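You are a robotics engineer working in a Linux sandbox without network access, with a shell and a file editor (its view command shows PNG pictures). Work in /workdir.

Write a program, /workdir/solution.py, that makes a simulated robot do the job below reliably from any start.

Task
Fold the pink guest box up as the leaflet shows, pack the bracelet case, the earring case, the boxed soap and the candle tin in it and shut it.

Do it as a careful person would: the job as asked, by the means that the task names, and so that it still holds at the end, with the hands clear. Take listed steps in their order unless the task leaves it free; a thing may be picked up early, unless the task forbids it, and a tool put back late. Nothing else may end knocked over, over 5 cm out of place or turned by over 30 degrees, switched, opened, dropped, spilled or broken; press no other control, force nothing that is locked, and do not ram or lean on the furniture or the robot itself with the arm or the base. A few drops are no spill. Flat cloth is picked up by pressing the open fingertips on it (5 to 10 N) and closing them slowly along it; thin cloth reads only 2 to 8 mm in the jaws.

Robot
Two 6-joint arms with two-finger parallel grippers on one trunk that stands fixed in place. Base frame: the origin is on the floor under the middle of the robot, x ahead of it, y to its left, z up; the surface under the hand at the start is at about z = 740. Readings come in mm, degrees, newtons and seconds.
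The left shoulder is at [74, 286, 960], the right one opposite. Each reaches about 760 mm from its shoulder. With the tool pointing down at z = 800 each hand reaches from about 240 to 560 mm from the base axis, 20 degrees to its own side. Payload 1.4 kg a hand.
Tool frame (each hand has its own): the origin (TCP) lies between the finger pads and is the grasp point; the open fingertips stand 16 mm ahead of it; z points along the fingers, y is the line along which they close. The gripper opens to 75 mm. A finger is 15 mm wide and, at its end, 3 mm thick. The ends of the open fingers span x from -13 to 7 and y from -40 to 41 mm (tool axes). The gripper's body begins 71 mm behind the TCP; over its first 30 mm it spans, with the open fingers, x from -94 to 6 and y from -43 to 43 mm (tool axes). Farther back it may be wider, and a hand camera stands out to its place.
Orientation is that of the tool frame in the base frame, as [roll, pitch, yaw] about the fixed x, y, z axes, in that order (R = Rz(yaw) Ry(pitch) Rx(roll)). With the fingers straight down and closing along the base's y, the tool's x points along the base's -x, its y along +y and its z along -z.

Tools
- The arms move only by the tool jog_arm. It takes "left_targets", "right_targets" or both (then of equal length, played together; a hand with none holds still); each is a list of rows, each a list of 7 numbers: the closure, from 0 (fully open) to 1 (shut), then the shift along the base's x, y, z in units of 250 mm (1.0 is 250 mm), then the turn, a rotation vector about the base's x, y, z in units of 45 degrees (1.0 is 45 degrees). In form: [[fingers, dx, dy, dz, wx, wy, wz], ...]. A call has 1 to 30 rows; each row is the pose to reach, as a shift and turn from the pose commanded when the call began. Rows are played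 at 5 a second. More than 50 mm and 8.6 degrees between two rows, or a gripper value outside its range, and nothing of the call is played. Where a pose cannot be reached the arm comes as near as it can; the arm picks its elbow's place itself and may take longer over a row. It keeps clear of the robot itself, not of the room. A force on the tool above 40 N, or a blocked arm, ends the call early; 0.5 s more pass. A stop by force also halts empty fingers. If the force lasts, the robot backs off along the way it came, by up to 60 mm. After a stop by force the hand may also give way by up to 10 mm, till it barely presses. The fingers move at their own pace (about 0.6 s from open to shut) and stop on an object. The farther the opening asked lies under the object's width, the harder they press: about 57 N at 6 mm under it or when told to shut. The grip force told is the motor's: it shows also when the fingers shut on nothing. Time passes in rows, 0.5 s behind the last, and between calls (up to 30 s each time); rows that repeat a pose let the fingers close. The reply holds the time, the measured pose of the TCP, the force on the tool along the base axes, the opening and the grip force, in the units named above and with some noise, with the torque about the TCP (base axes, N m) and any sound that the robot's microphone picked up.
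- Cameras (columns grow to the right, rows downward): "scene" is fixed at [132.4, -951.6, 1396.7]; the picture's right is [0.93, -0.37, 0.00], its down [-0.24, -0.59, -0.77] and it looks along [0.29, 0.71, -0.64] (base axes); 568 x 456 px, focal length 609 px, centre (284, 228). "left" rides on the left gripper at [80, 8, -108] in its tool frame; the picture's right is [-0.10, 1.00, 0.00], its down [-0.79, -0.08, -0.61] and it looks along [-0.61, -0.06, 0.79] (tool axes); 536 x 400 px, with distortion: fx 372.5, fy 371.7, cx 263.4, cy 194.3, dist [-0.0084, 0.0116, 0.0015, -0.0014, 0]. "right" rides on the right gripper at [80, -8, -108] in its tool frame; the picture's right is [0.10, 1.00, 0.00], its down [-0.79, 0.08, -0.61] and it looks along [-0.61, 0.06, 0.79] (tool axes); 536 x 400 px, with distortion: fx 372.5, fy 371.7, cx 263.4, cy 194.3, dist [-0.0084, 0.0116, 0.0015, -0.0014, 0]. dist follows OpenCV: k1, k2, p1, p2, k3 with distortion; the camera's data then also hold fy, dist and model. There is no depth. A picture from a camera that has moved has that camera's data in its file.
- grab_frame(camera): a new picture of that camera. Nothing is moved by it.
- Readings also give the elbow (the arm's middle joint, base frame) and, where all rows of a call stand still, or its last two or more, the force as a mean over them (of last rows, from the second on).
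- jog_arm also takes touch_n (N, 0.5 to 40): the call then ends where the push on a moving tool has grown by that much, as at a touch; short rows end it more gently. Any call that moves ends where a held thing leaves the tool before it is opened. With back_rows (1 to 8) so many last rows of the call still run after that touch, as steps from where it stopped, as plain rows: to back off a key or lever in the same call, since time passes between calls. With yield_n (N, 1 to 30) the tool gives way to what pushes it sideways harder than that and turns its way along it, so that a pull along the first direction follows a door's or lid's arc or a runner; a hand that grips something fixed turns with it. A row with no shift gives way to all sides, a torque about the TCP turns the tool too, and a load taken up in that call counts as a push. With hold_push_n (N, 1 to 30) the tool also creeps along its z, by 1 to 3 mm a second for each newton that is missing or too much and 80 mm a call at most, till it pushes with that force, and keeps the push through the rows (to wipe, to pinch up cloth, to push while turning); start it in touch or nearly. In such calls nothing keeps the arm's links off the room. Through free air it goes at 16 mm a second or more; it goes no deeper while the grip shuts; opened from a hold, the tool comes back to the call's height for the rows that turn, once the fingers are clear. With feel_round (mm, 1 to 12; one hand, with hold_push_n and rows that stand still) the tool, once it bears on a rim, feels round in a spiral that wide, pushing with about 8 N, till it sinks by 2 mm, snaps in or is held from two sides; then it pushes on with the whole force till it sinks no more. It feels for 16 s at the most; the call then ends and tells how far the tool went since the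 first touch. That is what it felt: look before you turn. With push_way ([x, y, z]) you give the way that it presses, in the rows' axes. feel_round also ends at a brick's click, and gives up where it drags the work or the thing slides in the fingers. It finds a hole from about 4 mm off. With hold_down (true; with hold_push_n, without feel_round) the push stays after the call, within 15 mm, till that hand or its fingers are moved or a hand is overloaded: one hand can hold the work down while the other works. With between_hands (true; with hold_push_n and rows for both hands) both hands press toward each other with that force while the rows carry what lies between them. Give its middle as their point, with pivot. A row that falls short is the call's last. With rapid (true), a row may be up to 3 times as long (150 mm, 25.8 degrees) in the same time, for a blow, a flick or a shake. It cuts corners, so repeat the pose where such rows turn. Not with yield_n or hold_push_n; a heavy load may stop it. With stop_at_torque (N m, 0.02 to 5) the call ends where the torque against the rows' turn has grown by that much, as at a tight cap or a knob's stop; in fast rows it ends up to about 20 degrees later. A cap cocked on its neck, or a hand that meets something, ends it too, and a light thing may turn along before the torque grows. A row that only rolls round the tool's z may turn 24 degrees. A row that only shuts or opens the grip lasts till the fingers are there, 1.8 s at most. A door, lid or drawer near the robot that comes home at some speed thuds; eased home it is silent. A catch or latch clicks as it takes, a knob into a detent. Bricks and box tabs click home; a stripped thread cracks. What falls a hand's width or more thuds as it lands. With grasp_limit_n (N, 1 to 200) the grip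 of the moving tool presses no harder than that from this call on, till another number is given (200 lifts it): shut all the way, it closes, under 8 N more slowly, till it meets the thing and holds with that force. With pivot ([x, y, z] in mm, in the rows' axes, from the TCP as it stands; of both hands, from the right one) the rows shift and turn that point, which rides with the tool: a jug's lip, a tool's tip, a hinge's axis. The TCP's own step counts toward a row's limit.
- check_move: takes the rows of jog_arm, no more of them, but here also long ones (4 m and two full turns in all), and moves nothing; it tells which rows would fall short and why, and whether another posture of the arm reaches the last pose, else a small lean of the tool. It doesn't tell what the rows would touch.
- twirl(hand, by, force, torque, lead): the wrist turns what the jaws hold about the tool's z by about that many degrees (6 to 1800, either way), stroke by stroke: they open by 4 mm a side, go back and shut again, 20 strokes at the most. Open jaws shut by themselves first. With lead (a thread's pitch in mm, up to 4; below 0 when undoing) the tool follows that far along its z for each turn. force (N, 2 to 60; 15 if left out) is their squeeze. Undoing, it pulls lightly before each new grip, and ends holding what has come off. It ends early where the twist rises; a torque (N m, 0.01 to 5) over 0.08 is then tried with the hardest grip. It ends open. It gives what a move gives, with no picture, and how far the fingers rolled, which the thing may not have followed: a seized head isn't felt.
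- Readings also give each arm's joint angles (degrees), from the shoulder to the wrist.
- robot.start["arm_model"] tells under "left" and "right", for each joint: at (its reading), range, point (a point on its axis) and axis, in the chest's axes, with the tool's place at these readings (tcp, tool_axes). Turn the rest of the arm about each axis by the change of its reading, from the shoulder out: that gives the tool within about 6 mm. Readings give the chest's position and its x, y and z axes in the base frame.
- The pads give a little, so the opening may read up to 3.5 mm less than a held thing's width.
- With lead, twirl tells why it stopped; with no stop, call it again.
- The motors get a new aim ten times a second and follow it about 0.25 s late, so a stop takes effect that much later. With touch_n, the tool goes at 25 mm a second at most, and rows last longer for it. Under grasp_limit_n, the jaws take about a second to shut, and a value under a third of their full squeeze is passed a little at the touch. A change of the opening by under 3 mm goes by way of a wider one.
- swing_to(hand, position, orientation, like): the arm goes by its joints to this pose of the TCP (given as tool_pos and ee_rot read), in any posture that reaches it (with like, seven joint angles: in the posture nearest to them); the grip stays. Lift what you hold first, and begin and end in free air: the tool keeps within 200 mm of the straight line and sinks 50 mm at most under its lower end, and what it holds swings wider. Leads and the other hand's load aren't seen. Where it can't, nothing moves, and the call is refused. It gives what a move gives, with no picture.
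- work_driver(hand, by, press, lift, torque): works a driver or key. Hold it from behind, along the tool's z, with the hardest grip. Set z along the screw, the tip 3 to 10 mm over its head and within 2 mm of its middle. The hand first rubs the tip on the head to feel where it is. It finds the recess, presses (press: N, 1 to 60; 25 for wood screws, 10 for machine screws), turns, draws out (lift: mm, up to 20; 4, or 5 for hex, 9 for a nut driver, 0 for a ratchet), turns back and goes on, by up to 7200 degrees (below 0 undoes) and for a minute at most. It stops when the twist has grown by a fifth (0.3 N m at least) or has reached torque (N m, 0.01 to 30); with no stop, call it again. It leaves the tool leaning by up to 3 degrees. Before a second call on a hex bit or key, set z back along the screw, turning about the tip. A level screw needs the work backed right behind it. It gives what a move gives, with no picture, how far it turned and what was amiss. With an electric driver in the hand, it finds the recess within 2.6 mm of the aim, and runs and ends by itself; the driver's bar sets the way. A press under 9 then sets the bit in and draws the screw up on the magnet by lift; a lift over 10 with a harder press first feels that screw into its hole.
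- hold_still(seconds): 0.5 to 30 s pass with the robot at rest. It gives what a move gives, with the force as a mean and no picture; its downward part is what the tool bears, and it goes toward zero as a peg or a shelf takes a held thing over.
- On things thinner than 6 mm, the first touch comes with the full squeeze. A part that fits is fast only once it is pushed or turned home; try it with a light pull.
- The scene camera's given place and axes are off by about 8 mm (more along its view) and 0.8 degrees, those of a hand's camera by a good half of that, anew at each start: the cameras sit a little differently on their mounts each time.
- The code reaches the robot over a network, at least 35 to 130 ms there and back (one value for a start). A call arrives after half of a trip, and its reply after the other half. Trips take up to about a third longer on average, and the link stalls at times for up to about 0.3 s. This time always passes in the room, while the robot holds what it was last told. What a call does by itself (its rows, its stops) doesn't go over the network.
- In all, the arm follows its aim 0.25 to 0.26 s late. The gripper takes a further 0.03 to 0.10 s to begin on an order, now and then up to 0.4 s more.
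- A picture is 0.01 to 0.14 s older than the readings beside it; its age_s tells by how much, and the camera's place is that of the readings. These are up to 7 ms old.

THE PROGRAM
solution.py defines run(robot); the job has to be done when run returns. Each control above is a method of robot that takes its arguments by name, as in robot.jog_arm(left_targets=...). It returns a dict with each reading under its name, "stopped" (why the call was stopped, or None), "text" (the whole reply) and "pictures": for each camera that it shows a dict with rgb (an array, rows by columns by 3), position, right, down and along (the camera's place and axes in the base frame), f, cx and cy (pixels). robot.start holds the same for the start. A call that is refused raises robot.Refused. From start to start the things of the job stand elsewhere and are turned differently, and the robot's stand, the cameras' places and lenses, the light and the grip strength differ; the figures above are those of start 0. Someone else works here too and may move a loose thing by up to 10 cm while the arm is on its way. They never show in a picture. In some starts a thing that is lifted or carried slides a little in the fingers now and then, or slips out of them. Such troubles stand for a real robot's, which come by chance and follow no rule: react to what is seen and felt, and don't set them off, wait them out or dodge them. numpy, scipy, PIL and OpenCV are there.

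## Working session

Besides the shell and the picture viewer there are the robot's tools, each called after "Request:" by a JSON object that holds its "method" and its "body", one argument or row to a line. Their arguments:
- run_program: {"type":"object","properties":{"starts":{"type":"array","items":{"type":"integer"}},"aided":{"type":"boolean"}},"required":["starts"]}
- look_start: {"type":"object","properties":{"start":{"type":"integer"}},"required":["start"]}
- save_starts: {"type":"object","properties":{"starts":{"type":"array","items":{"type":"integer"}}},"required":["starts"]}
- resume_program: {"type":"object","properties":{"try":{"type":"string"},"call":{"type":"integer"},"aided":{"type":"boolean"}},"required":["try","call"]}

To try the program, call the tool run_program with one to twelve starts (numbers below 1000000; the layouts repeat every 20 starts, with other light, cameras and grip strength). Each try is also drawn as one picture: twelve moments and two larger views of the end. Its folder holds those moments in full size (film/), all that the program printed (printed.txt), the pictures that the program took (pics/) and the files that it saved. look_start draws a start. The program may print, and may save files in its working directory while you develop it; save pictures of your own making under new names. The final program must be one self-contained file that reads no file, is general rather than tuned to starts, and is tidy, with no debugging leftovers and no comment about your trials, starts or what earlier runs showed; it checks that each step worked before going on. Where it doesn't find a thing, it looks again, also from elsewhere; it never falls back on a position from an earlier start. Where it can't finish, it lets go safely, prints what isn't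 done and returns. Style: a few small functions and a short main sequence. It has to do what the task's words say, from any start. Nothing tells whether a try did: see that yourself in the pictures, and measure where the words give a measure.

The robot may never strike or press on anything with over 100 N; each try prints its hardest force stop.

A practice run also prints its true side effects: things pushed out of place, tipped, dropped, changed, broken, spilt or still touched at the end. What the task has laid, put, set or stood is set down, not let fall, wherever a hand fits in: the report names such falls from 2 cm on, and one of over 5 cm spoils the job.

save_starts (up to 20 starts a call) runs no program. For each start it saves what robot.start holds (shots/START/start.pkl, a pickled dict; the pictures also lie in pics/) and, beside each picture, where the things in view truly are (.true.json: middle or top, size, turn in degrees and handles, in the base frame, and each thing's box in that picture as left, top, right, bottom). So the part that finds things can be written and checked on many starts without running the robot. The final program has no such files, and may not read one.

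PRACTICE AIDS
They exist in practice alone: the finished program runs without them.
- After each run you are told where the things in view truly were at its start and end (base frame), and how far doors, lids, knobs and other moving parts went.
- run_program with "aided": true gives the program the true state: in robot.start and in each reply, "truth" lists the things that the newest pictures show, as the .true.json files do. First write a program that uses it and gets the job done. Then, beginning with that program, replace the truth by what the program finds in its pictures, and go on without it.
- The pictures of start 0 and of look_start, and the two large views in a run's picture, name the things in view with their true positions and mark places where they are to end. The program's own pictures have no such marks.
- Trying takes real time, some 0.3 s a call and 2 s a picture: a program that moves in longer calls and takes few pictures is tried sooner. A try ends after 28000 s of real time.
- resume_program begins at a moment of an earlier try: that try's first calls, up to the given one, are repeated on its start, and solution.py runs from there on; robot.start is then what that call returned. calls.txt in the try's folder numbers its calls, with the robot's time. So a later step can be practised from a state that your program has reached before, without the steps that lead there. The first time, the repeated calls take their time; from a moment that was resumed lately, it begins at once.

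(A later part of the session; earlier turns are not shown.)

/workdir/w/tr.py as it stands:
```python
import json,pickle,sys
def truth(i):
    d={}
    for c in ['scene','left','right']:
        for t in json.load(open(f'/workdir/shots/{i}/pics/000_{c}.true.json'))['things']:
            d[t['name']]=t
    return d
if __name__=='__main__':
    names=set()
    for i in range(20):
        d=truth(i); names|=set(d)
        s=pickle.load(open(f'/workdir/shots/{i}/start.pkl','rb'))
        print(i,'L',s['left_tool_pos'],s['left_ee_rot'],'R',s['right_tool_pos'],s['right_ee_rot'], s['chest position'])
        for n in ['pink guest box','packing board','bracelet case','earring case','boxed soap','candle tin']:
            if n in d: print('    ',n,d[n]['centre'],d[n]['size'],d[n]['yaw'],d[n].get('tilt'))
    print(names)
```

View /workdir/w/a.png

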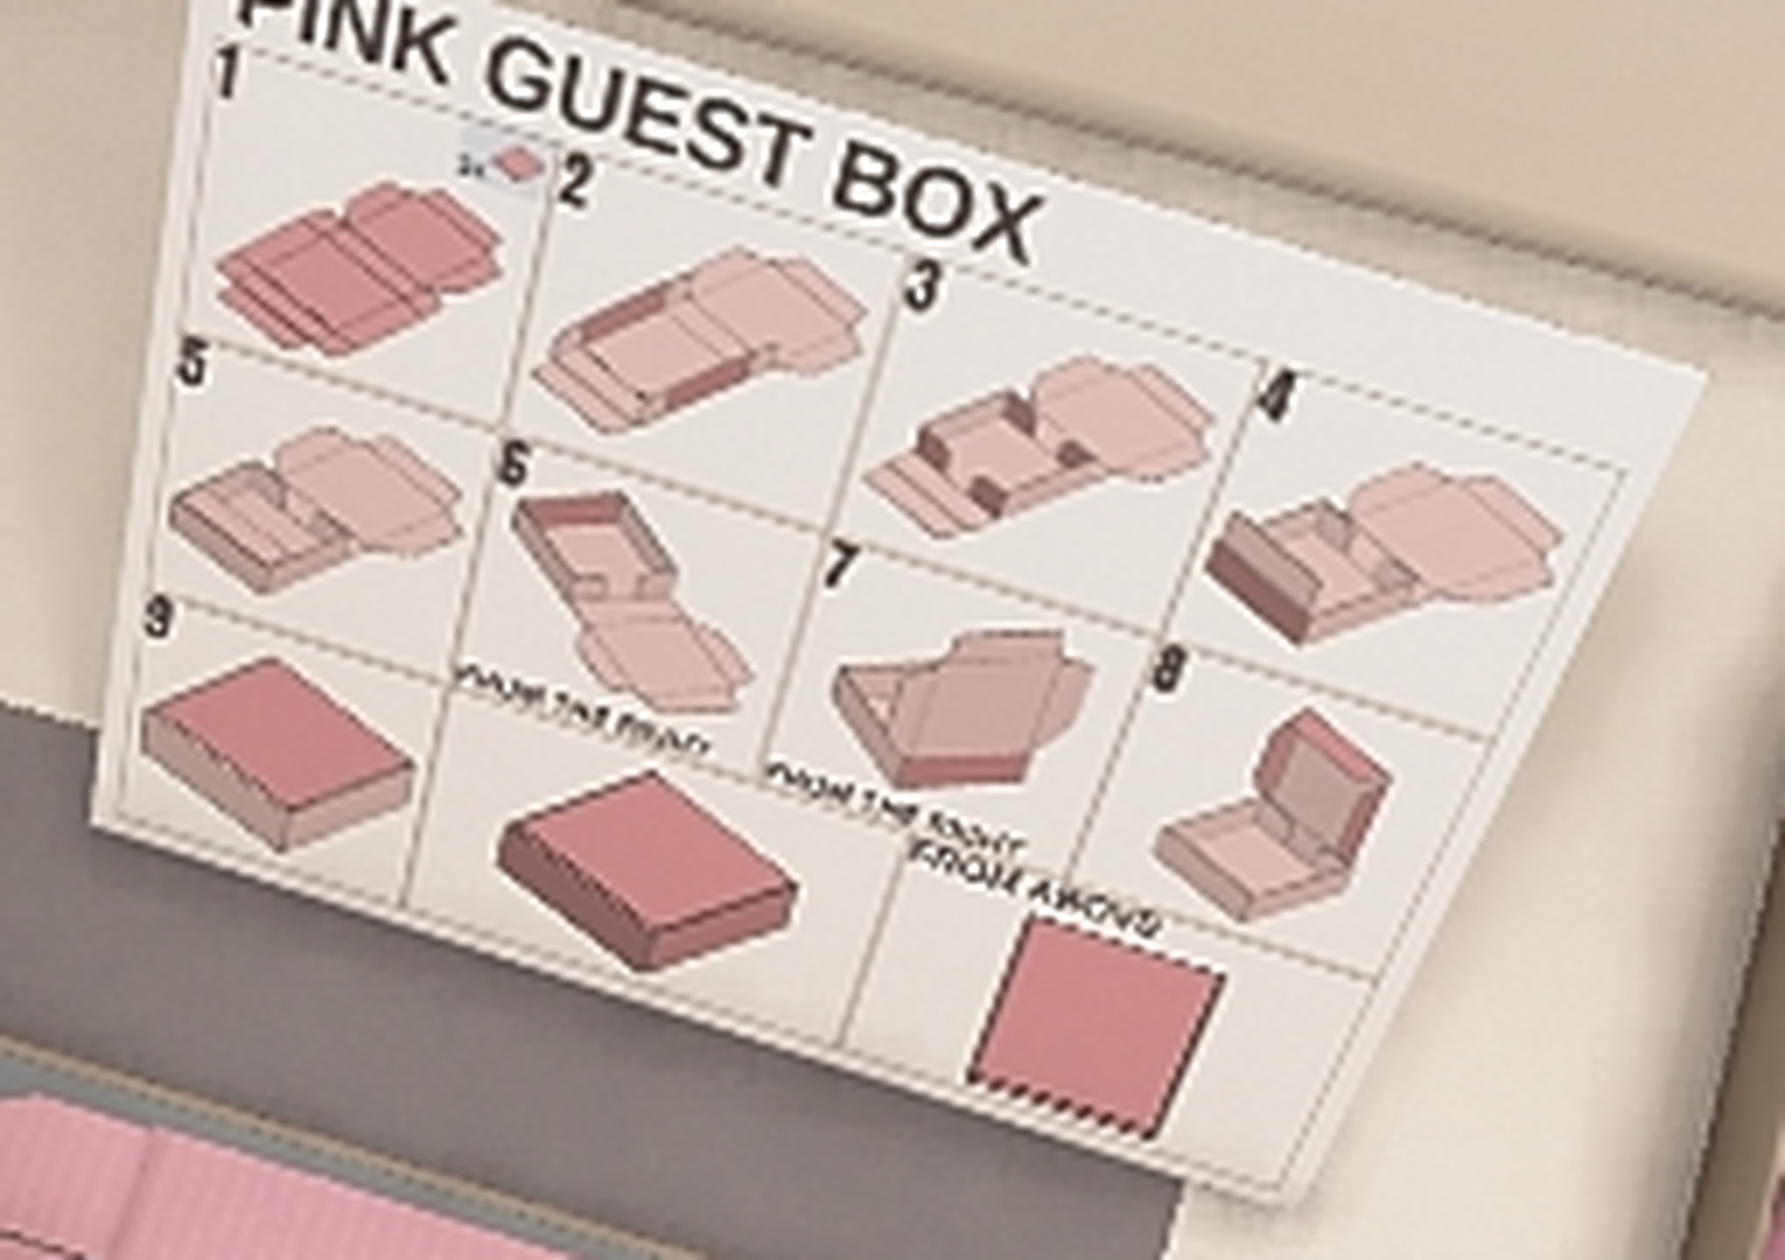

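View /workdir/w/b.png

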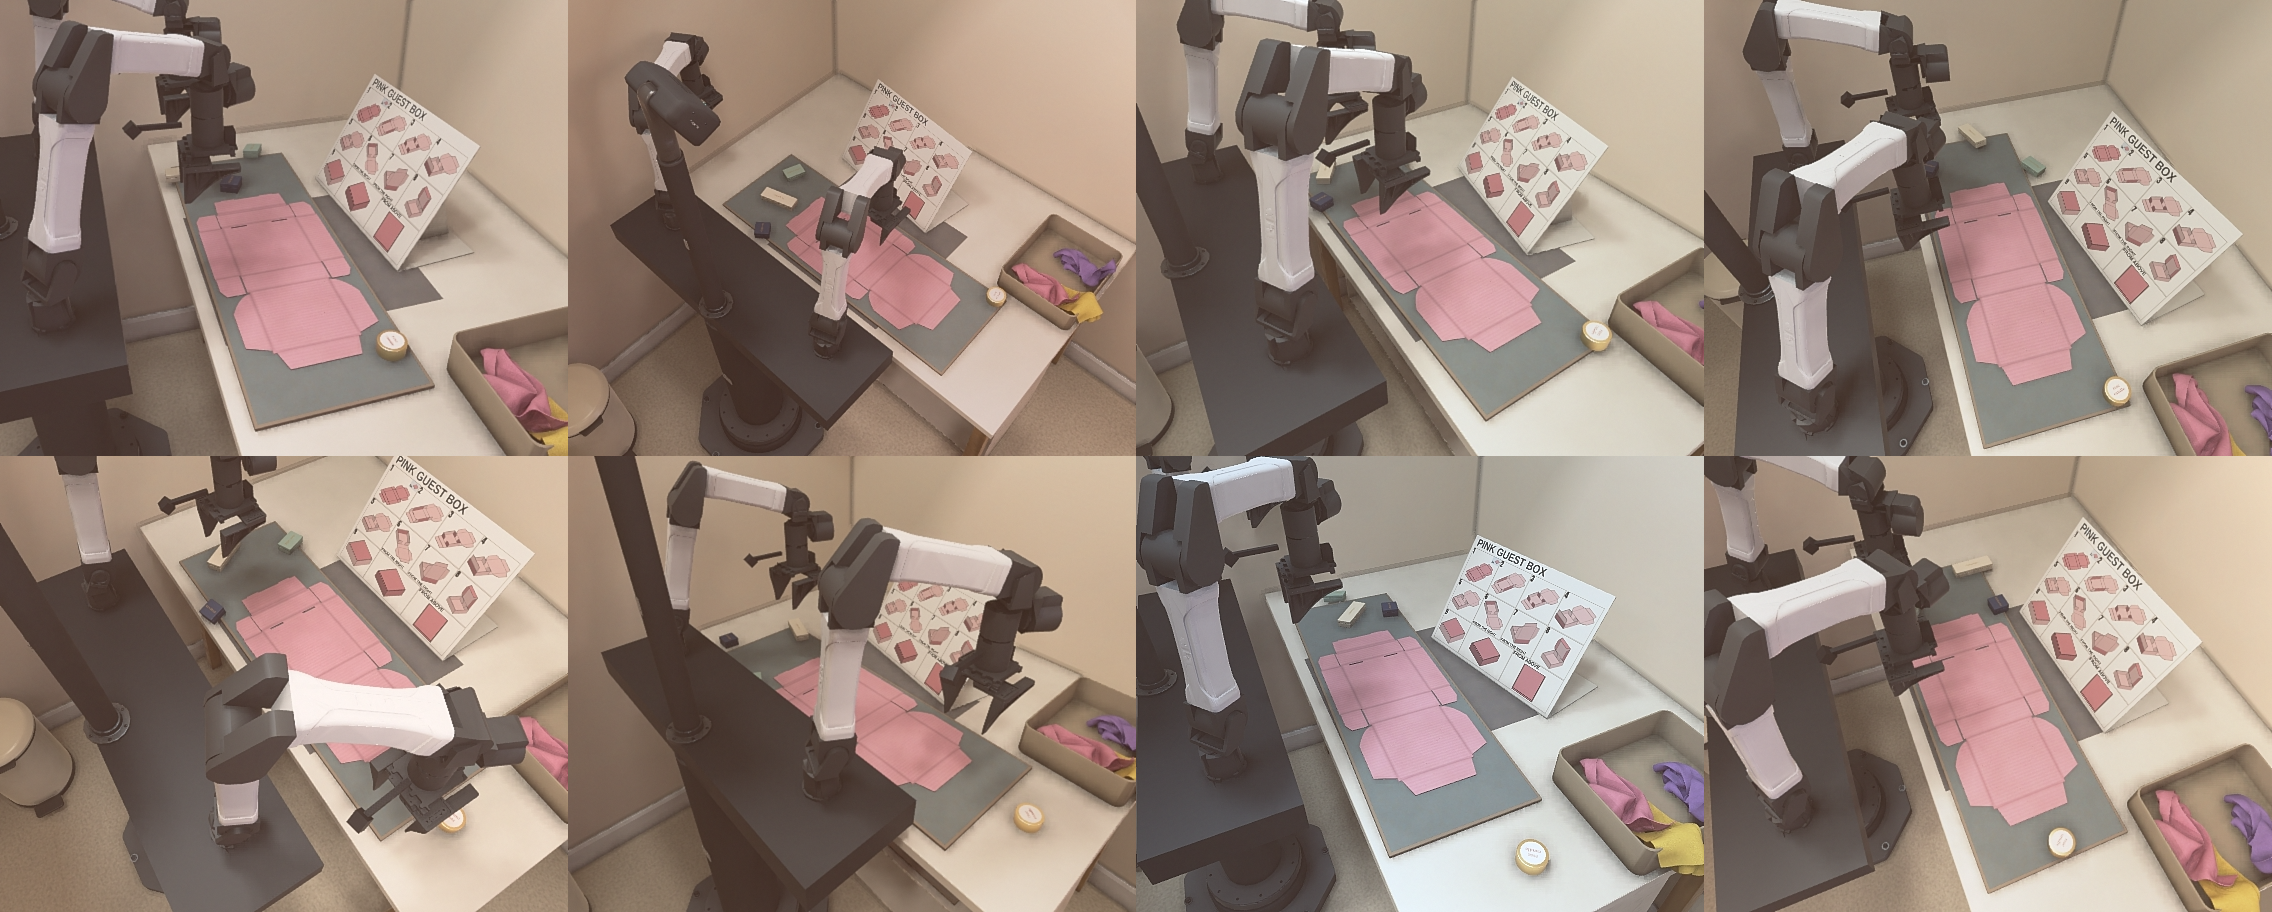

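```bash
cd /workdir; cat > w/geo.py <<'E'
import sys; sys.path.insert(0,'w')
from tr import truth
import numpy as np, collections
acc=collections.defaultdict(lambda: collections.defaultdict(list))
for i in range(20):
    d=truth(i)
    b=d['pink guest box']; c=np.array(b['centre'])
    # yaw by pivots
    if 'pink guest box lid' not in d or 'pink guest box front wall' not in d: continue
    v=np.array(d['pink guest box front wall']['pivot'])-np.array(d['pink guest box lid']['pivot'])
    a=np.arctan2(v[1],v[0])-np.pi/2
    R=np.array([[np.cos(a),-np.sin(a),0],[np.sin(a),np.cos(a),0],[0,0,1]])
    for n,t in d.items():
        if n.startswith('pink') or n.startswith('packing'):
            for k in ['centre','pivot','top']:
                if k in t: acc[n][k].append(R.T@(np.array(t[k])-c))
            if 'handles' in t: acc[n]['handle'].append(R.T@(np.array(t['handles'][0])-c))
            if 'axis' in t: acc[n]['axis'].append(R.T@np.array(t['axis']))
            if 'shut_open' in t: acc[n]['so'].append(np.array(t['shut_open']))
            if 'now' in t: acc[n]['now'].append(np.array([t['now']]))
for n in sorted(acc):
    print(n, {k:np.round(np.mean(v,0),1).tolist() for k,v in acc[n].items()}, len(acc[n].get('centre',[])))
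E
python3 w/geo.py; cat shots/0/pics/000_scene.json; python3 - <<'E'
import pickle,numpy as np
for i in range(20):
    s=pickle.load(open(f'/workdir/shots/{i}/start.pkl','rb'))
    p=s['pictures']
    print(i,p['scene']['position'],p['scene']['f'],p['scene']['rgb'].shape,p['left']['f'],p['left']['rgb'].shape,p['left']['cx'],p['left']['cy'],p['right']['f'], p['left'].get('dist'))
E
```

```text
packing board {'centre': [0.2, -21.8, -6.0]} 13
pink guest box {'centre': [0.0, 0.0, 0.0]} 13
pink guest box back wall {'centre': [0.1, -118.3, 0.0], 'pivot': [0.0, -91.6, 0.0], 'axis': [-1.0, 0.0, 0.0], 'so': [90.0, 0.0], 'now': [0.0]} 10
pink guest box front wall {'centre': [0.2, 118.3, 0.0], 'pivot': [0.1, 91.6, 0.0], 'axis': [1.0, -0.0, 0.0], 'so': [90.0, 0.0], 'now': [0.0]} 13
pink guest box inner wall {'centre': [0.1, 177.5, 0.0], 'pivot': [0.1, 151.3, 0.0], 'handle': [-0.0, 195.6, 0.0], 'axis': [1.0, -0.0, 0.0], 'so': [90.0, 0.0], 'now': [0.0]} 13
pink guest box inside {'top': [0.0, -1.8, 2.0]} 0
pink guest box left back ear {'centre': [113.3, -117.7, 0.0], 'pivot': [114.0, -87.7, 0.0], 'handle': [103.1, -140.2, 0.0], 'axis': [-1.0, 0.0, 0.0], 'so': [90.0, 0.0], 'now': [0.0]} 2
pink guest box left front ear {'centre': [113.3, 117.3, 0.0], 'pivot': [113.9, 88.1, 0.0], 'handle': [102.5, 140.1, 0.0], 'axis': [1.0, -0.0, 0.0], 'so': [90.0, 0.0], 'now': [0.0]} 5
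pink guest box left lid wing {'centre': [102.0, -235.6, 0.0], 'pivot': [82.0, -231.7, 0.0], 'handle': [119.0, -247.5, 0.0], 'axis': [-0.0, -1.0, 0.0], 'so': [90.0, 0.0], 'now': [0.0]} 1
pink guest box left side {'centre': [113.5, 0.3, 0.0], 'pivot': [86.5, -0.1, 0.0], 'axis': [-0.0, -1.0, 0.0], 'so': [90.0, 0.0], 'now': [0.0]} 2
pink guest box lid {'centre': [0.1, -231.3, 0.0], 'pivot': [0.1, -144.7, 0.0], 'axis': [-1.0, 0.0, 0.0], 'so': [90.0, 0.0], 'now': [0.0]} 13
pink guest box lid flap {'centre': [-0.0, -340.0, 0.0], 'pivot': [-0.1, -318.0, 0.0], 'handle': [-0.0, -355.0, 0.0], 'axis': [-1.0, 0.0, 0.0], 'so': [90.0, 0.0], 'now': [0.0]} 3
pink guest box right back ear {'centre': [-112.9, -117.7, 0.0], 'pivot': [-113.8, -88.2, 0.0], 'handle': [-108.6, -140.3, 0.0], 'axis': [-1.0, -0.0, 0.0], 'so': [90.0, 0.0], 'now': [0.0]} 8
pink guest box right front ear {'centre': [-112.8, 117.3, 0.0], 'pivot': [-113.8, 88.2, 0.0], 'handle': [-108.7, 140.2, 0.0], 'axis': [1.0, -0.0, 0.0], 'so': [90.0, 0.0], 'now': [0.0]} 11
pink guest box right lid wing {'centre': [-102.9, -234.8, 0.0], 'pivot': [-82.0, -231.4, 0.0], 'handle': [-118.9, -247.0, 0.0], 'axis': [0.0, 1.0, 0.0], 'so': [90.0, 0.0], 'now': [0.0]} 11
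pink guest box right side {'centre': [-113.0, 0.1, 0.0], 'pivot': [-86.4, -0.0, 0.0], 'axis': [-0.0, 1.0, 0.0], 'so': [90.0, 0.0], 'now': [0.0]} 12
pink guest box wall top {'centre': [-0.0, 148.1, 0.0], 'pivot': [-0.0, 144.6, 0.0], 'axis': [1.0, -0.0, 0.0], 'so': [90.0, 0.0], 'now': [0.0]} 13
{"position": [132.4, -951.6, 1396.7], "right": [0.9275, -0.3739, 0.0], "down": [-0.2391, -0.5932, -0.7688], "along": [0.2874, 0.713, -0.6395], "f": 608.7, "cx": 284.0, "cy": 228.0, "age_s": 0.072}0 [ 132.4 -951.6 1396.7] 608.7 (456, 568, 3) 372.5 (400, 536, 3) 263.4 194.3 372.5 [-0.0084  0.0116  0.0015 -0.0014  0.    ]
1 [-270.3 -936.9 1759.5] 626.4 (456, 568, 3) 372.5 (400, 536, 3) 263.4 194.3 372.5 [-0.0084  0.0116  0.0015 -0.0014  0.    ]
2 [-1463.6 -1077.   1564.5] 626.4 (456, 568, 3) 372.5 (400, 536, 3) 263.4 194.3 372.5 [-0.0084  0.0116  0.0015 -0.0014  0.    ]
3 [  26.  -134.  1872.3] 409.7 (456, 568, 3) 372.5 (400, 536, 3) 263.4 194.3 372.5 [-0.0084  0.0116  0.0015 -0.0014  0.    ]
4 [-323.5 -804.9 1242.7] 576.9 (456, 568, 3) 372.5 (400, 536, 3) 263.4 194.3 372.5 [-0.0084  0.0116  0.0015 -0.0014  0.    ]
5 [  48.1 -670.5 1713.5] 460.7 (456, 568, 3) 372.5 (400, 536, 3) 263.4 194.3 372.5 [-0.0084  0.0116  0.0015 -0.0014  0.    ]
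6 [ 233.  -116.3 1820.5] 487.1 (456, 568, 3) 372.5 (400, 536, 3) 263.4 194.3 372.5 [-0.0084  0.0116  0.0015 -0.0014  0.    ]
7 [  83.7 -885.4 1417.9] 626.4 (456, 568, 3) 372.5 (400, 536, 3) 263.4 194.3 372.5 [-0.0084  0.0116  0.0015 -0.0014  0.    ]
8 [-111.7  -38.4 2183.1] 626.4 (456, 568, 3) 372.5 (400, 536, 3) 263.4 194.3 372.5 [-0.0084  0.0116  0.0015 -0.0014  0.    ]
9 [  31.3 -573.5 1605.7] 497.2 (456, 568, 3) 372.5 (400, 536, 3) 263.4 194.3 372.5 [-0.0084  0.0116  0.0015 -0.0014  0.    ]
10 [ 170.4 -735.4 1459.8] 592.8 (456, 568, 3) 372.5 (400, 536, 3) 263.4 194.3 372.5 [-0.0084  0.0116  0.0015 -0.0014  0.    ]
11 [-408.1 -860.2 1224. ] 461.8 (456, 568, 3) 372.5 (400, 536, 3) 263.4 194.3 372.5 [-0.0084  0.0116  0.0015 -0.0014  0.    ]
12 [  173.  -1135.2  1537.4] 626.4 (456, 568, 3) 372.5 (400, 536, 3) 263.4 194.3 372.5 [-0.0084  0.0116  0.0015 -0.0014  0.    ]
13 [-461.3 -841.2 2287. ] 626.4 (456, 568, 3) 372.5 (400, 536, 3) 263.4 194.3 372.5 [-0.0084  0.0116  0.0015 -0.0014  0.    ]
14 [   4. -790. 1471.] 456.1 (456, 568, 3) 372.5 (400, 536, 3) 263.4 194.3 372.5 [-0.0084  0.0116  0.0015 -0.0014  0.    ]
15 [ 295.2 -581.7 1661.9] 430.4 (456, 568, 3) 372.5 (400, 536, 3) 263.4 194.3 372.5 [-0.0084  0.0116  0.0015 -0.0014  0.    ]
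16 [  18.9 -524.2 1672.2] 476.3 (456, 568, 3) 372.5 (400, 536, 3) 263.4 194.3 372.5 [-0.0084  0.0116  0.0015 -0.0014  0.    ]
17 [-271.4 -735.8 1479.3] 449.6 (456, 568, 3) 372.5 (400, 536, 3) 263.4 194.3 372.5 [-0.0084  0.0116  0.0015 -0.0014  0.    ]
18 [ 137.8 -936.7 1486.4] 470.8 (456, 568, 3) 372.5 (400, 536, 3) 263.4 194.3 372.5 [-0.0084  0.0116  0.0015 -0.0014  0.    ]
19 [ 279.5 -641.9 1648.6] 427.6 (456, 568, 3) 372.5 (400, 536, 3) 263.4 194.3 372.5 [-0.0084  0.0116  0.0015 -0.0014  0.    ]
```

```bash
cd /workdir; cat > solution.py <<'E'
import numpy as np, time, os, sys
def show(r):
    print(r['text']); print('keys',[k for k in r if k not in('text',)], 'pics', list(r.get('pictures',{}) or {}), 'stopped', r.get('stopped'))
def run(robot):
    print(os.getcwd(), os.listdir('.'), sys.version, os.path.exists('/workdir/w'))
    print([m for m in dir(robot) if not m.startswith('_')])
    t=time.time()
    r=robot.jog_arm(right_targets=[[0,0.1*i,0,0,0,0,0] for i in range(1,5)]); show(r); print(time.time()-t)
    print(r.get('truth'))
    r=robot.hold_still(seconds=1); show(r); print(time.time()-t)
    r=robot.grab_frame(camera='right'); show(r); print(time.time()-t)
    print([x['name'] for x in r.get('truth',[])] if isinstance(r.get('truth'),list) else r.get('truth'))
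    r=robot.check_move(right_targets=[[0,0,0,0,0,-0.8,0],[0,0,0,0,0,-2,0],[0,2,0,0,0,0,0]]); show(r); print(time.time()-t)
    r=robot.jog_arm(right_targets=[[1,0,0,0,0,-0.15*i,0] for i in range(1,5)]); show(r); print(time.time()-t)
    r=robot.grab_frame(camera='right'); print(time.time()-t)
    r=robot.grab_frame(camera='scene'); print(time.time()-t)
    r=robot.jog_arm(right_targets=[[0,0,0,0,0,0,0] for i in range(1,5)]); show(r); print(time.time()-t)
    r=robot.grab_frame(camera='right'); print(time.time()-t)
E
```

```text
(no output)
```

Request:
{"method": "run_program", "body": {
  "starts": [0],
  "aided": true
}}

```text
start 0: the program ran to its end; ended at 6 s after 9 calls; force stops 0; side effects: none; picture: runs/002_start0/film.png
truly, at the start (base frame, mm): pink guest box middle [433.0, -181.0, 750.0], turned 179.0 degrees; bracelet case middle [338.0, 202.0, 760.0], turned -40.0 degrees; pink guest box inside top [433.0, -183.0, 752.0], turned 179.0 degrees; earring case middle [384.0, 73.0, 762.0], turned 19.0 degrees; boxed soap middle [470.0, 200.0, 760.0], turned 52.0 degrees; candle tin middle [433.0, -608.0, 762.0], turned 136.0 degrees; pink guest box right back ear middle [318.0, -297.0, 750.0], turned to 0.0 degrees (shut 90.0, open 0.0); pink guest box right side middle [320.0, -179.0, 750.0], turned to 0.0 degrees (shut 90.0, open 0.0); pink guest box back wall middle [431.0, -299.0, 750.0], turned to -0.0 degrees (shut 90.0, open 0.0); packing board middle [433.0, -203.0, 744.0], turned -91.0 degrees; pink guest box right front ear middle [322.0, -62.0, 750.0], turned to -0.0 degrees (shut 90.0, open 0.0); pink guest box right lid wing middle [326.0, -414.0, 750.0], turned to 0.0 degrees (shut 90.0, open 0.0); pink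 guest box lid middle [429.0, -412.0, 750.0], turned to 0.0 degrees (shut 90.0, open 0.0); pink guest box front wall middle [435.0, -63.0, 750.0], turned to -0.0 degrees (shut 90.0, open 0.0); pink guest box inner wall middle [436.0, -3.0, 750.0], turned to 0.0 degrees (shut 90.0, open 0.0); pink guest box wall top middle [435.0, -33.0, 750.0], turned to -0.0 degrees (shut 90.0, open 0.0)
truly, at the end (base frame, mm): pink guest box middle [433.0, -181.0, 750.0], turned 179.0 degrees; bracelet case middle [338.0, 202.0, 760.0], turned -40.0 degrees; pink guest box inside top [433.0, -183.0, 752.0], turned 179.0 degrees; earring case middle [384.0, 73.0, 762.0], turned 19.0 degrees; boxed soap middle [470.0, 200.0, 760.0], turned 52.0 degrees; candle tin middle [433.0, -608.0, 762.0], turned 136.0 degrees; pink guest box back wall middle [431.0, -299.0, 750.0], turned to -0.0 degrees (shut 90.0, open 0.0); packing board middle [433.0, -203.0, 744.0], turned -91.0 degrees; pink guest box right side middle [320.0, -179.0, 750.0], turned to 0.0 degrees (shut 90.0, open 0.0); pink guest box right back ear middle [318.0, -297.0, 750.0], turned to 0.0 degrees (shut 90.0, open 0.0); pink guest box left side middle [546.0, -183.0, 750.0], turned to 0.0 degrees (shut 90.0, open 0.0); pink guest box left back ear middle [544.0, -300.0, 750.0], turned to 0.0 degrees (shut 90.0, open 0.0); pink guest box right front ear middle [322.0, -62.0, 750.0], turned to -0.0 degrees (shut 90.0, open 0.0); pink guest box lid middle [429.0, -412.0, 750.0], turned to 0.0 degrees (shut 90.0, open 0.0); pink guest box front wall middle [435.0, -63.0, 750.0], turned to -0.0 degrees (shut 90.0, open 0.0); pink guest box right lid wing middle [326.0, -414.0, 750.0], turned to 0.0 degrees (shut 90.0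, open 0.0)
truly, parts that move: pink guest box right back ear turns from 90 (shut) to 0 (open) degrees: 0 at the start, 0 to 0 on the way, 0 at the end; pink guest box right side turns from 90 (shut) to 0 (open) degrees: 0 at the start, 0 to 0 on the way, 0 at the end; pink guest box back wall turns from 90 (shut) to 0 (open) degrees: -0 at the start, -0 to -0 on the way, -0 at the end; pink guest box right front ear turns from 90 (shut) to 0 (open) degrees: -0 at the start, -0 to -0 on the way, -0 at the end; pink guest box right lid wing turns from 90 (shut) to 0 (open) degrees: 0 at the start, 0 to 0 on the way, 0 at the end; pink guest box lid turns from 90 (shut) to 0 (open) degrees: 0 at the start, 0 to 0 on the way, 0 at the end; pink guest box front wall turns from 90 (shut) to 0 (open) degrees: -0 at the start, -0 to -0 on the way, -0 at the end; pink guest box inner wall turns from 90 (shut) to 0 (open) degrees: 0 at the start, 0 to 0 on the way, 0 at the end
8]
left_ee_rot: [179.9, 0.3, 179.9]
left_ft_force: [0.4, -0.1, -0.9]
left_wrist_torque: [0.01, 0.02, -0.01]
left_width: 74.8
left_finger_force: 0.1
left_joint angles: [45.6, 20.6, 0.0, 75.2, 84.1, 90.3, 45.5]
left_elbow: [137.0, 221.3, 1205.8]
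right_tool_pos: [413.4, -240.5, 961.9]
right_ee_rot: [179.4, 26.7, -180.0]
right_ft_force: [3.4, 1.0, 2.0]
right_wrist_torque: [0.01, 0.08, 0.02]
right_width: 0.0
right_finger_force: 40.1
right_joint angles: [10.3, 4.2, 0.0, 105.7, 43.7, 94.0, 9.2]
right_elbow: [102.3, -294.1, 1225.2]
right joints allow a turn about the tool's z of: [110.0, -130.0]
chest position: [0.1, 0.0, 960.0]
chest axes: [[1.0, 0.0, 0.0], [0.0, 1.0, 0.0], [0.0, 0.0, 1.0]]
keys ['stopped', 't', 'left_tool_pos', 'left_ee_rot', 'left_ft_force', 'left_wrist_torque', 'left_width', 'left_finger_force', 'left_joint angles', 'left_elbow', 'right_tool_pos', 'right_ee_rot', 'right_ft_force', 'right_wrist_torque', 'right_width', 'right_finger_force', 'right_joint angles', 'right_elbow', "right joints allow a turn about the tool's z of", 'chest position', 'chest axes', 'truth', 'pictures'] pics [] stopped None
5.739510774612427
6.9457666873931885
7.772693872451782
t: 6.4
left_tool_pos: [270.9, 41.4, 1001.8]
left_ee_rot: [179.9, 0.3, 179.9]
left_ft_force: [0.3, -0.1, -1.2]
left_mean force: [0.0, 0.3, -0.15]
left_wrist_torque: [-0.02, 0.02, 0.0]
left_width: 74.8
left_finger_force: 0.0
left_joint angles: [45.6, 20.6, 0.0, 75.2, 84.1, 90.3, 45.5]
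left_elbow: [137.0, 221.3, 1205.8]
right_tool_pos: [412.5, -240.3, 961.7]
right_ee_rot: [179.6, 26.6, -180.0]
right_ft_force: [1.3, -0.2, 0.5]
right_mean force: [0.99, -0.05, 0.06]
right_wrist_torque: [0.02, 0.0, -0.02]
right_width: 74.6
right_finger_force: 0.1
right_joint angles: [10.5, 4.2, 0.0, 105.7, 43.9, 94.3, 9.4]
right_elbow: [102.3, -294.1, 1225.2]
right joints allow a turn about the tool's z of: [110.0, -130.0]
chest position: [0.1, 0.0, 960.0]
chest axes: [[1.0, 0.0, 0.0], [0.0, 1.0, 0.0], [0.0, 0.0, 1.0]]
keys ['stopped', 't', 'left_tool_pos', 'left_ee_rot', 'left_ft_force', 'left_mean force', 'left_wrist_torque', 'left_width', 'left_finger_force', 'left_joint angles', 'left_elbow', 'right_tool_pos', 'right_ee_rot', 'right_ft_force', 'right_mean force', 'right_wrist_torque', 'right_width', 'right_finger_force', 'right_joint angles', 'right_elbow', "right joints allow a turn about the tool's z of", 'chest position', 'chest axes', 'truth', 'pictures'] pics [] stopped None
9.344776153564453
10.54816484451294
```

```bash
cd /workdir; ls -R runs/002_start0; cat runs/002_start0/calls.txt; cut -c1-400 runs/002_start0/printed.txt | head -120
```

```text
runs/002_start0:
calls.txt
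film
film.png
pics
printed.txt
solution.py

runs/002_start0/film:
00_0s.png
01_0s.png
02_0s.png
03_5s.png
04_5s.png
05_5s.png
06_5s.png
07_5s.png
08_5s.png
09_6s.png
10_6s.png
11_6s.png

runs/002_start0/pics:
000_left.json
000_left.png
000_right.json
000_right.png
000_scene.json
000_scene.png
003_right.json
003_right.png
006_right.json
006_right.png
007_scene.json
007_scene.png
009_right.json
009_right.png
1 1.5 s jog_arm
2 3.0 s hold_still
3 3.1 s grab_frame
4 3.1 s check_move
5 4.5 s jog_arm
6 4.5 s grab_frame
7 4.6 s grab_frame
8 6.4 s jog_arm
9 6.4 s grab_frame
/workdir/runs/002_start0 ['.link', 'solution.py', 'printed.txt', 'pics'] 3.13.15 (main, Aug  5 2026, 12:25:43) [GCC 15.3.0] True
['Refused', 'start']
t: 1.5
left_tool_pos: [271.1, 41.5, 1001.8]
left_ee_rot: [179.9, 0.3, 179.9]
left_ft_force: [-0.3, -0.1, -0.9]
left_wrist_torque: [-0.02, -0.01, -0.01]
left_width: 74.8
left_finger_force: 0.0
left_joint angles: [45.5, 20.6, 0.0, 75.2, 84.1, 90.3, 45.4]
left_elbow: [137.0, 221.3, 1205.8]
right_tool_pos: [411.0, -240.9, 962.2]
right_ee_rot: [179.8, -0.1, 179.9]
right_ft_force: [-9.1, -1.4, -3.6]
right_wrist_torque: [0.02, -0.07, -0.07]
right_width: 75.2
right_finger_force: 0.1
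right_joint angles: [8.4, 29.0, 0.0, 72.1, 79.0, 89.8, 8.5]
right_elbow: [204.4, -278.7, 1191.4]
right joints allow a turn about the tool's z of: [110.0, -130.0]
chest position: [0.1, 0.0, 960.0]
chest axes: [[1.0, 0.0, 0.0], [0.0, 1.0, 0.0], [0.0, 0.0, 1.0]]
keys ['stopped', 't', 'left_tool_pos', 'left_ee_rot', 'left_ft_force', 'left_wrist_torque', 'left_width', 'left_finger_force', 'left_joint angles', 'left_elbow', 'right_tool_pos', 'right_ee_rot', 'right_ft_force', 'right_wrist_torque', 'right_width', 'right_finger_force', 'right_joint angles', 'right_elbow', "right joints allow a turn about the tool's z of", 'chest position', 'chest axes', 'truth'
1.480804443359375
[{'name': 'pink guest box', 'centre': [433.0, -181.0, 750.0], 'size': [173.0, 183.0, 3.0], 'yaw': 179.0, 'tilt': 0, 'foot_top_z': [749.0, 752.0]}, {'name': 'bracelet case', 'centre': [338.0, 202.0, 760.0], 'size': [115.0, 40.0, 22.0], 'yaw': -40.0, 'tilt': 0, 'foot_top_z': [749.0, 771.0]}, {'name': 'pink guest box inside', 'top': [433.0, -183.0, 752.0], 'size': [146.0, 146.0], 'yaw': 179.0}, {'nam
t: 3.0
left_tool_pos: [270.9, 41.4, 1001.8]
left_ee_rot: [179.9, 0.3, 179.9]
left_ft_force: [-0.1, 0.0, 0.1]
left_mean force: [-0.16, 0.01, -0.01]
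left_wrist_torque: [-0.01, -0.01, 0.0]
left_width: 74.8
left_finger_force: 0.0
left_joint angles: [45.6, 20.6, 0.0, 75.2, 84.1, 90.3, 45.5]
left_elbow: [137.0, 221.3, 1205.8]
right_tool_pos: [412.1, -240.7, 962.8]
right_ee_rot: [179.8, 0.1, 179.9]
right_ft_force: [-2.0, -0.3, -1.2]
right_mean force: [-2.78, 0.11, -1.04]
right_wrist_torque: [0.02, -0.01, -0.05]
right_width: 75.2
right_finger_force: 0.0
right_joint angles: [8.4, 29.0, 0.0, 71.9, 79.0, 89.8, 8.5]
right_elbow: [208.4, -279.3, 1191.8]
chest position: [0.1, 0.0, 960.0]
chest axes: [[1.0, 0.0, 0.0], [0.0, 1.0, 0.0], [0.0, 0.0, 1.0]]
keys ['stopped', 't', 'left_tool_pos', 'left_ee_rot', 'left_ft_force', 'left_mean force', 'left_wrist_torque', 'left_width', 'left_finger_force', 'left_joint angles', 'left_elbow', 'right_tool_pos', 'right_ee_rot', 'right_ft_force', 'right_mean force', 'right_wrist_torque', 'right_width', 'right_finger_force', 'right_joint angles', 'right_elbow', 'chest position', 'chest axes', 'truth', 'pictures'
2.783613443374634
taken
keys ['stopped', 'taken', 'truth', 'pictures'] pics ['right'] stopped None
4.017134428024292
['pink guest box', 'bracelet case', 'pink guest box inside', 'earring case', 'boxed soap', 'candle tin', 'pink guest box back wall', 'packing board', 'pink guest box right side', 'pink guest box right back ear', 'pink guest box left side', 'pink guest box left back ear', 'pink guest box right front ear', 'pink guest box lid', 'pink guest box front wall', 'pink guest box right lid wing']
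right hand would fall short: row 3 (row 3: the arm is stretched; short by 236.0 mm and 43.0 degrees; no clear posture reaches the last pose from here)
keys ['stopped', 'right hand would fall short', 'truth', 'pictures'] pics [] stopped None
4.374536037445068
t: 4.5
left_tool_pos: [270.9, 41.4, 1001.8]
left_ee_rot: [179.9, 0.3, 179.9]
left_ft_force: [0.4, -0.1, -0.9]
left_wrist_torque: [0.01, 0.02, -0.01]
left_width: 74.8
left_finger_force: 0.1
left_joint angles: [45.6, 20.6, 0.0, 75.2, 84.1, 90.3, 45.5]
left_elbow: [137.0, 221.3, 1205.8]
right_tool_pos: [413.4, -240.5, 961.9]
right_ee_rot: [179.4, 26.7, -180.0]
right_ft_force: [3.4, 1.0, 2.0]
right_wrist_torque: [0.01, 0.08, 0.02]
right_width: 0.0
right_finger_force: 40.1
right_joint angles: [10.3, 4.2, 0.0, 105.7, 43.7, 94.0, 9.2]
right_elbow: [102.3, -294.1, 1225.2]
right joints allow a turn about the tool's z of: [110.0, -130.0]
chest position: [0.1, 0.0, 960.0]
chest axes: [[1.0, 0.0, 0.0], [0.0, 1.0, 0.0], [0.0, 0.0, 1.0]]
keys ['stopped', 't', 'left_tool_pos', 'left_ee_rot', 'left_ft_force', 'left_wrist_torque', 'left_width', 'left_finger_force', 'left_joint angles', 'left_elbow', 'right_tool_pos', 'right_ee_rot', 'right_ft_force', 'right_wrist_torque', 'right_width', 'right_finger_force', 'right_joint angles', 'right_elbow', "right joints allow a turn about the tool's z of", 'chest position', 'chest axes', 'truth'
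5.739510774612427
6.9457666873931885
7.772693872451782
t: 6.4
left_tool_pos: [270.9, 41.4, 1001.8]
left_ee_rot: [179.9, 0.3, 179.9]
left_ft_force: [0.3, -0.1, -1.2]
left_mean force: [0.0, 0.3, -0.15]
left_wrist_torque: [-0.02, 0.02, 0.0]
left_width: 74.8
left_finger_force: 0.0
left_joint angles: [45.6, 20.6, 0.0, 75.2, 84.1, 90.3, 45.5]
left_elbow: [137.0, 221.3, 1205.8]
right_tool_pos: [412.5, -240.3, 961.7]
right_ee_rot: [179.6, 26.6, -180.0]
right_ft_force: [1.3, -0.2, 0.5]
right_mean force: [0.99, -0.05, 0.06]
right_wrist_torque: [0.02, 0.0, -0.02]
right_width: 74.6
right_finger_force: 0.1
right_joint angles: [10.5, 4.2, 0.0, 105.7, 43.9, 94.3, 9.4]
right_elbow: [102.3, -294.1, 1225.2]
right joints allow a turn about the tool's z of: [110.0, -130.0]
chest position: [0.1, 0.0, 960.0]
chest axes: [[1.0, 0.0, 0.0], [0.0, 1.0, 0.0], [0.0, 0.0, 1.0]]
keys ['stopped', 't', 'left_tool_pos', 'left_ee_rot', 'left_ft_force', 'left_mean force', 'left_wrist_torque', 'left_width', 'left_finger_force', 'left_joint angles', 'left_elbow', 'right_tool_pos', 'right_ee_rot', 'right_ft_force', 'right_mean force', 'right_wrist_torque', 'right_width', 'right_finger_force', 'right_joint angles', 'right_elbow', "right joints allow a turn about the tool's z of", 
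9.344776153564453
10.54816484451294
```

View /workdir/runs/002_start0/film.png

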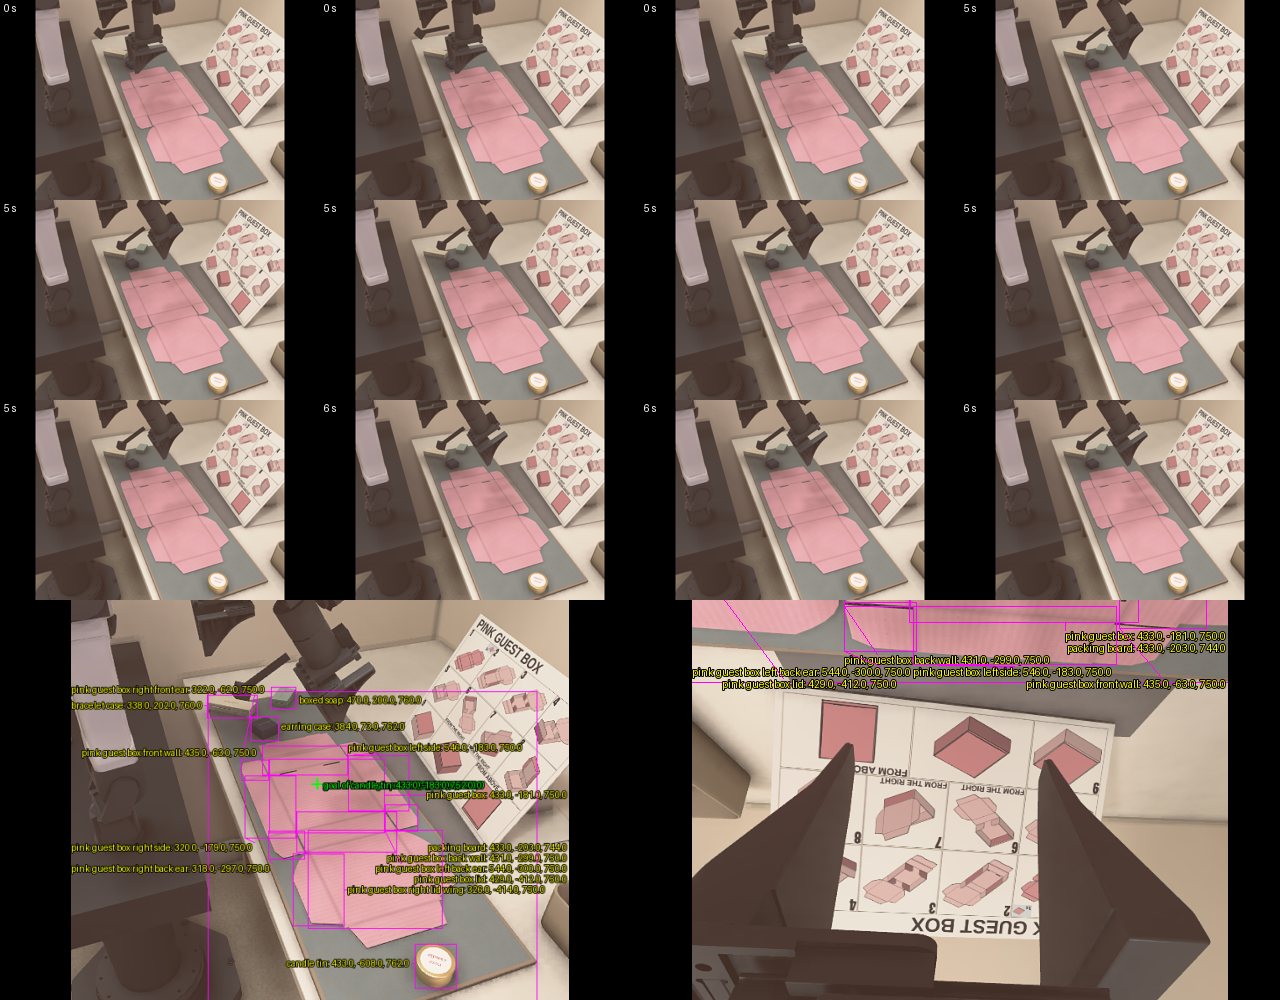

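```bash
cd /workdir; cat > w/kin0.py <<'E'
import pickle,numpy as np
from scipy.spatial.transform import Rotation as Rot
np.set_printoptions(precision=3,suppress=True)
for i in [0,1,2]:
  s=pickle.load(open(f'shots/{i}/start.pkl','rb'))
  for h in ['left','right']:
    m=s['arm_model'][h]
    T=np.eye(4)
    print(h)
    for j in range(7):
        if j==2: continue
        a=np.array(m['axis'][j]);p=np.array(m['point'][j])
        print('  ',j,T[:3,:3]@a,T[:3,:3]@p+T[:3,3])
        q=(90 if j==5 else 0)-m['at'][j]
        R=Rot.from_rotvec(a/np.linalg.norm(a)*np.radians(q)).as_matrix()
        A=np.eye(4);A[:3,:3]=R;A[:3,3]=p-R@p
        T=T@A
    print('  tcp',T[:3,:3]@m['tcp']+T[:3,3], (T[:3,:3]@np.array(m['tool_axes']).T).T.round(3).tolist())
E
python3 w/kin0.py; python3 -c "
from PIL import Image
W=Image.new('RGB',(536*2,400))
W.paste(Image.open('runs/002_start0/pics/006_right.png'),(0,0));W.paste(Image.open('runs/002_start0/pics/009_right.png').rotate(180),(536,0))
W.resize((536*4,800),Image.LANCZOS).save('w/a.png')"
```

```text
left
   0 [ 0.  0. -1.] [ 60.  300.  -40.9]
   1 [0. 1. 0.] [ 80.012 299.983   0.   ]
   3 [0. 1. 0.] [ 80.046 299.975 264.012]
   4 [0. 1. 0.] [ 20.113 300.03  508.989]
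   5 [-1.  0.  0.] [-19.332 299.997 582.972]
   6 [-0.  0. -1.] [ 20.061 300.007 618.29 ]
  tcp [ 64.098 300.066 749.278] [[1.0, -0.0, -0.0], [0.0, 1.0, 0.0], [0.0, -0.0, 1.0]]
right
   0 [0. 0. 1.] [  60.  -300.   -40.9]
   1 [0. 1. 0.] [  79.984 -299.981    0.   ]
   3 [0. 1. 0.] [  79.984 -299.959  263.962]
   4 [ 0.  1. -0.] [  19.954 -299.973  508.965]
   5 [ 1. -0. -0.] [ -19.547 -299.993  582.927]
   6 [ 0. -0.  1.] [  19.965 -300.056  618.266]
  tcp [  64.003 -299.962  749.257] [[1.0, 0.0, -0.0], [-0.0, 1.0, 0.0], [0.0, -0.0, 1.0]]
left
   0 [ 0.  0. -1.] [ 60.  300.  -40.9]
   1 [-0.  1.  0.] [ 79.997 299.979   0.   ]
   3 [-0.  1.  0.] [ 80.013 299.977 263.972]
   4 [-0.  1.  0.] [ 19.943 299.942 508.991]
   5 [-1. -0.  0.] [-19.507 299.99  583.043]
   6 [-0.  0. -1.] [ 19.963 300.065 618.292]
  tcp [ 63.977 299.984 749.354] [[1.0, 0.0, -0.0], [-0.0, 1.0, 0.0], [0.0, -0.0, 1.0]]
right
   0 [0. 0. 1.] [  60.  -300.   -40.9]
   1 [0. 1. 0.] [  79.948 -299.971    0.   ]
   3 [0. 1. 0.] [  79.97  -300.016  264.008]
   4 [ 0.  1. -0.] [  19.945 -299.996  509.057]
   5 [ 1. -0. -0.] [ -19.5   -300.003  583.082]
   6 [0. 0. 1.] [  19.968 -300.039  618.362]
  tcp [  64.    -299.962  749.43 ] [[1.0, -0.0, -0.0], [0.0, 1.0, -0.0], [0.0, 0.0, 1.0]]
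left
   0 [ 0.  0. -1.] [ 60.  300.  -40.9]
   1 [0. 1. 0.] [ 80.012 300.023   0.   ]
   3 [0. 1. 0.] [ 79.975 299.953 264.021]
   4 [0. 1. 0.] [ 20.048 299.993 509.125]
   5 [-1.  0.  0.] [-19.383 300.002 583.141]
   6 [-0. -0. -1.] [ 20.087 299.982 618.438]
  tcp [ 64.155 299.975 749.372] [[1.0, -0.0, -0.0], [0.0, 1.0, -0.0], [0.0, 0.0, 1.0]]
right
   0 [0. 0. 1.] [  60.  -300.   -40.9]
   1 [-0.  1.  0.] [  79.99  -300.009    0.   ]
   3 [-0.  1. -0.] [  80.043 -299.94   263.97 ]
   4 [-0.  1. -0.] [  20.001 -299.957  508.921]
   5 [ 1. -0. -0.] [ -19.528 -299.933  582.912]
   6 [-0. -0.  1.] [  19.954 -299.961  618.229]
  tcp [  63.956 -299.976  749.28 ] [[1.0, -0.0, -0.0], [0.0, 1.0, 0.0], [-0.0, -0.0, 1.0]]
```

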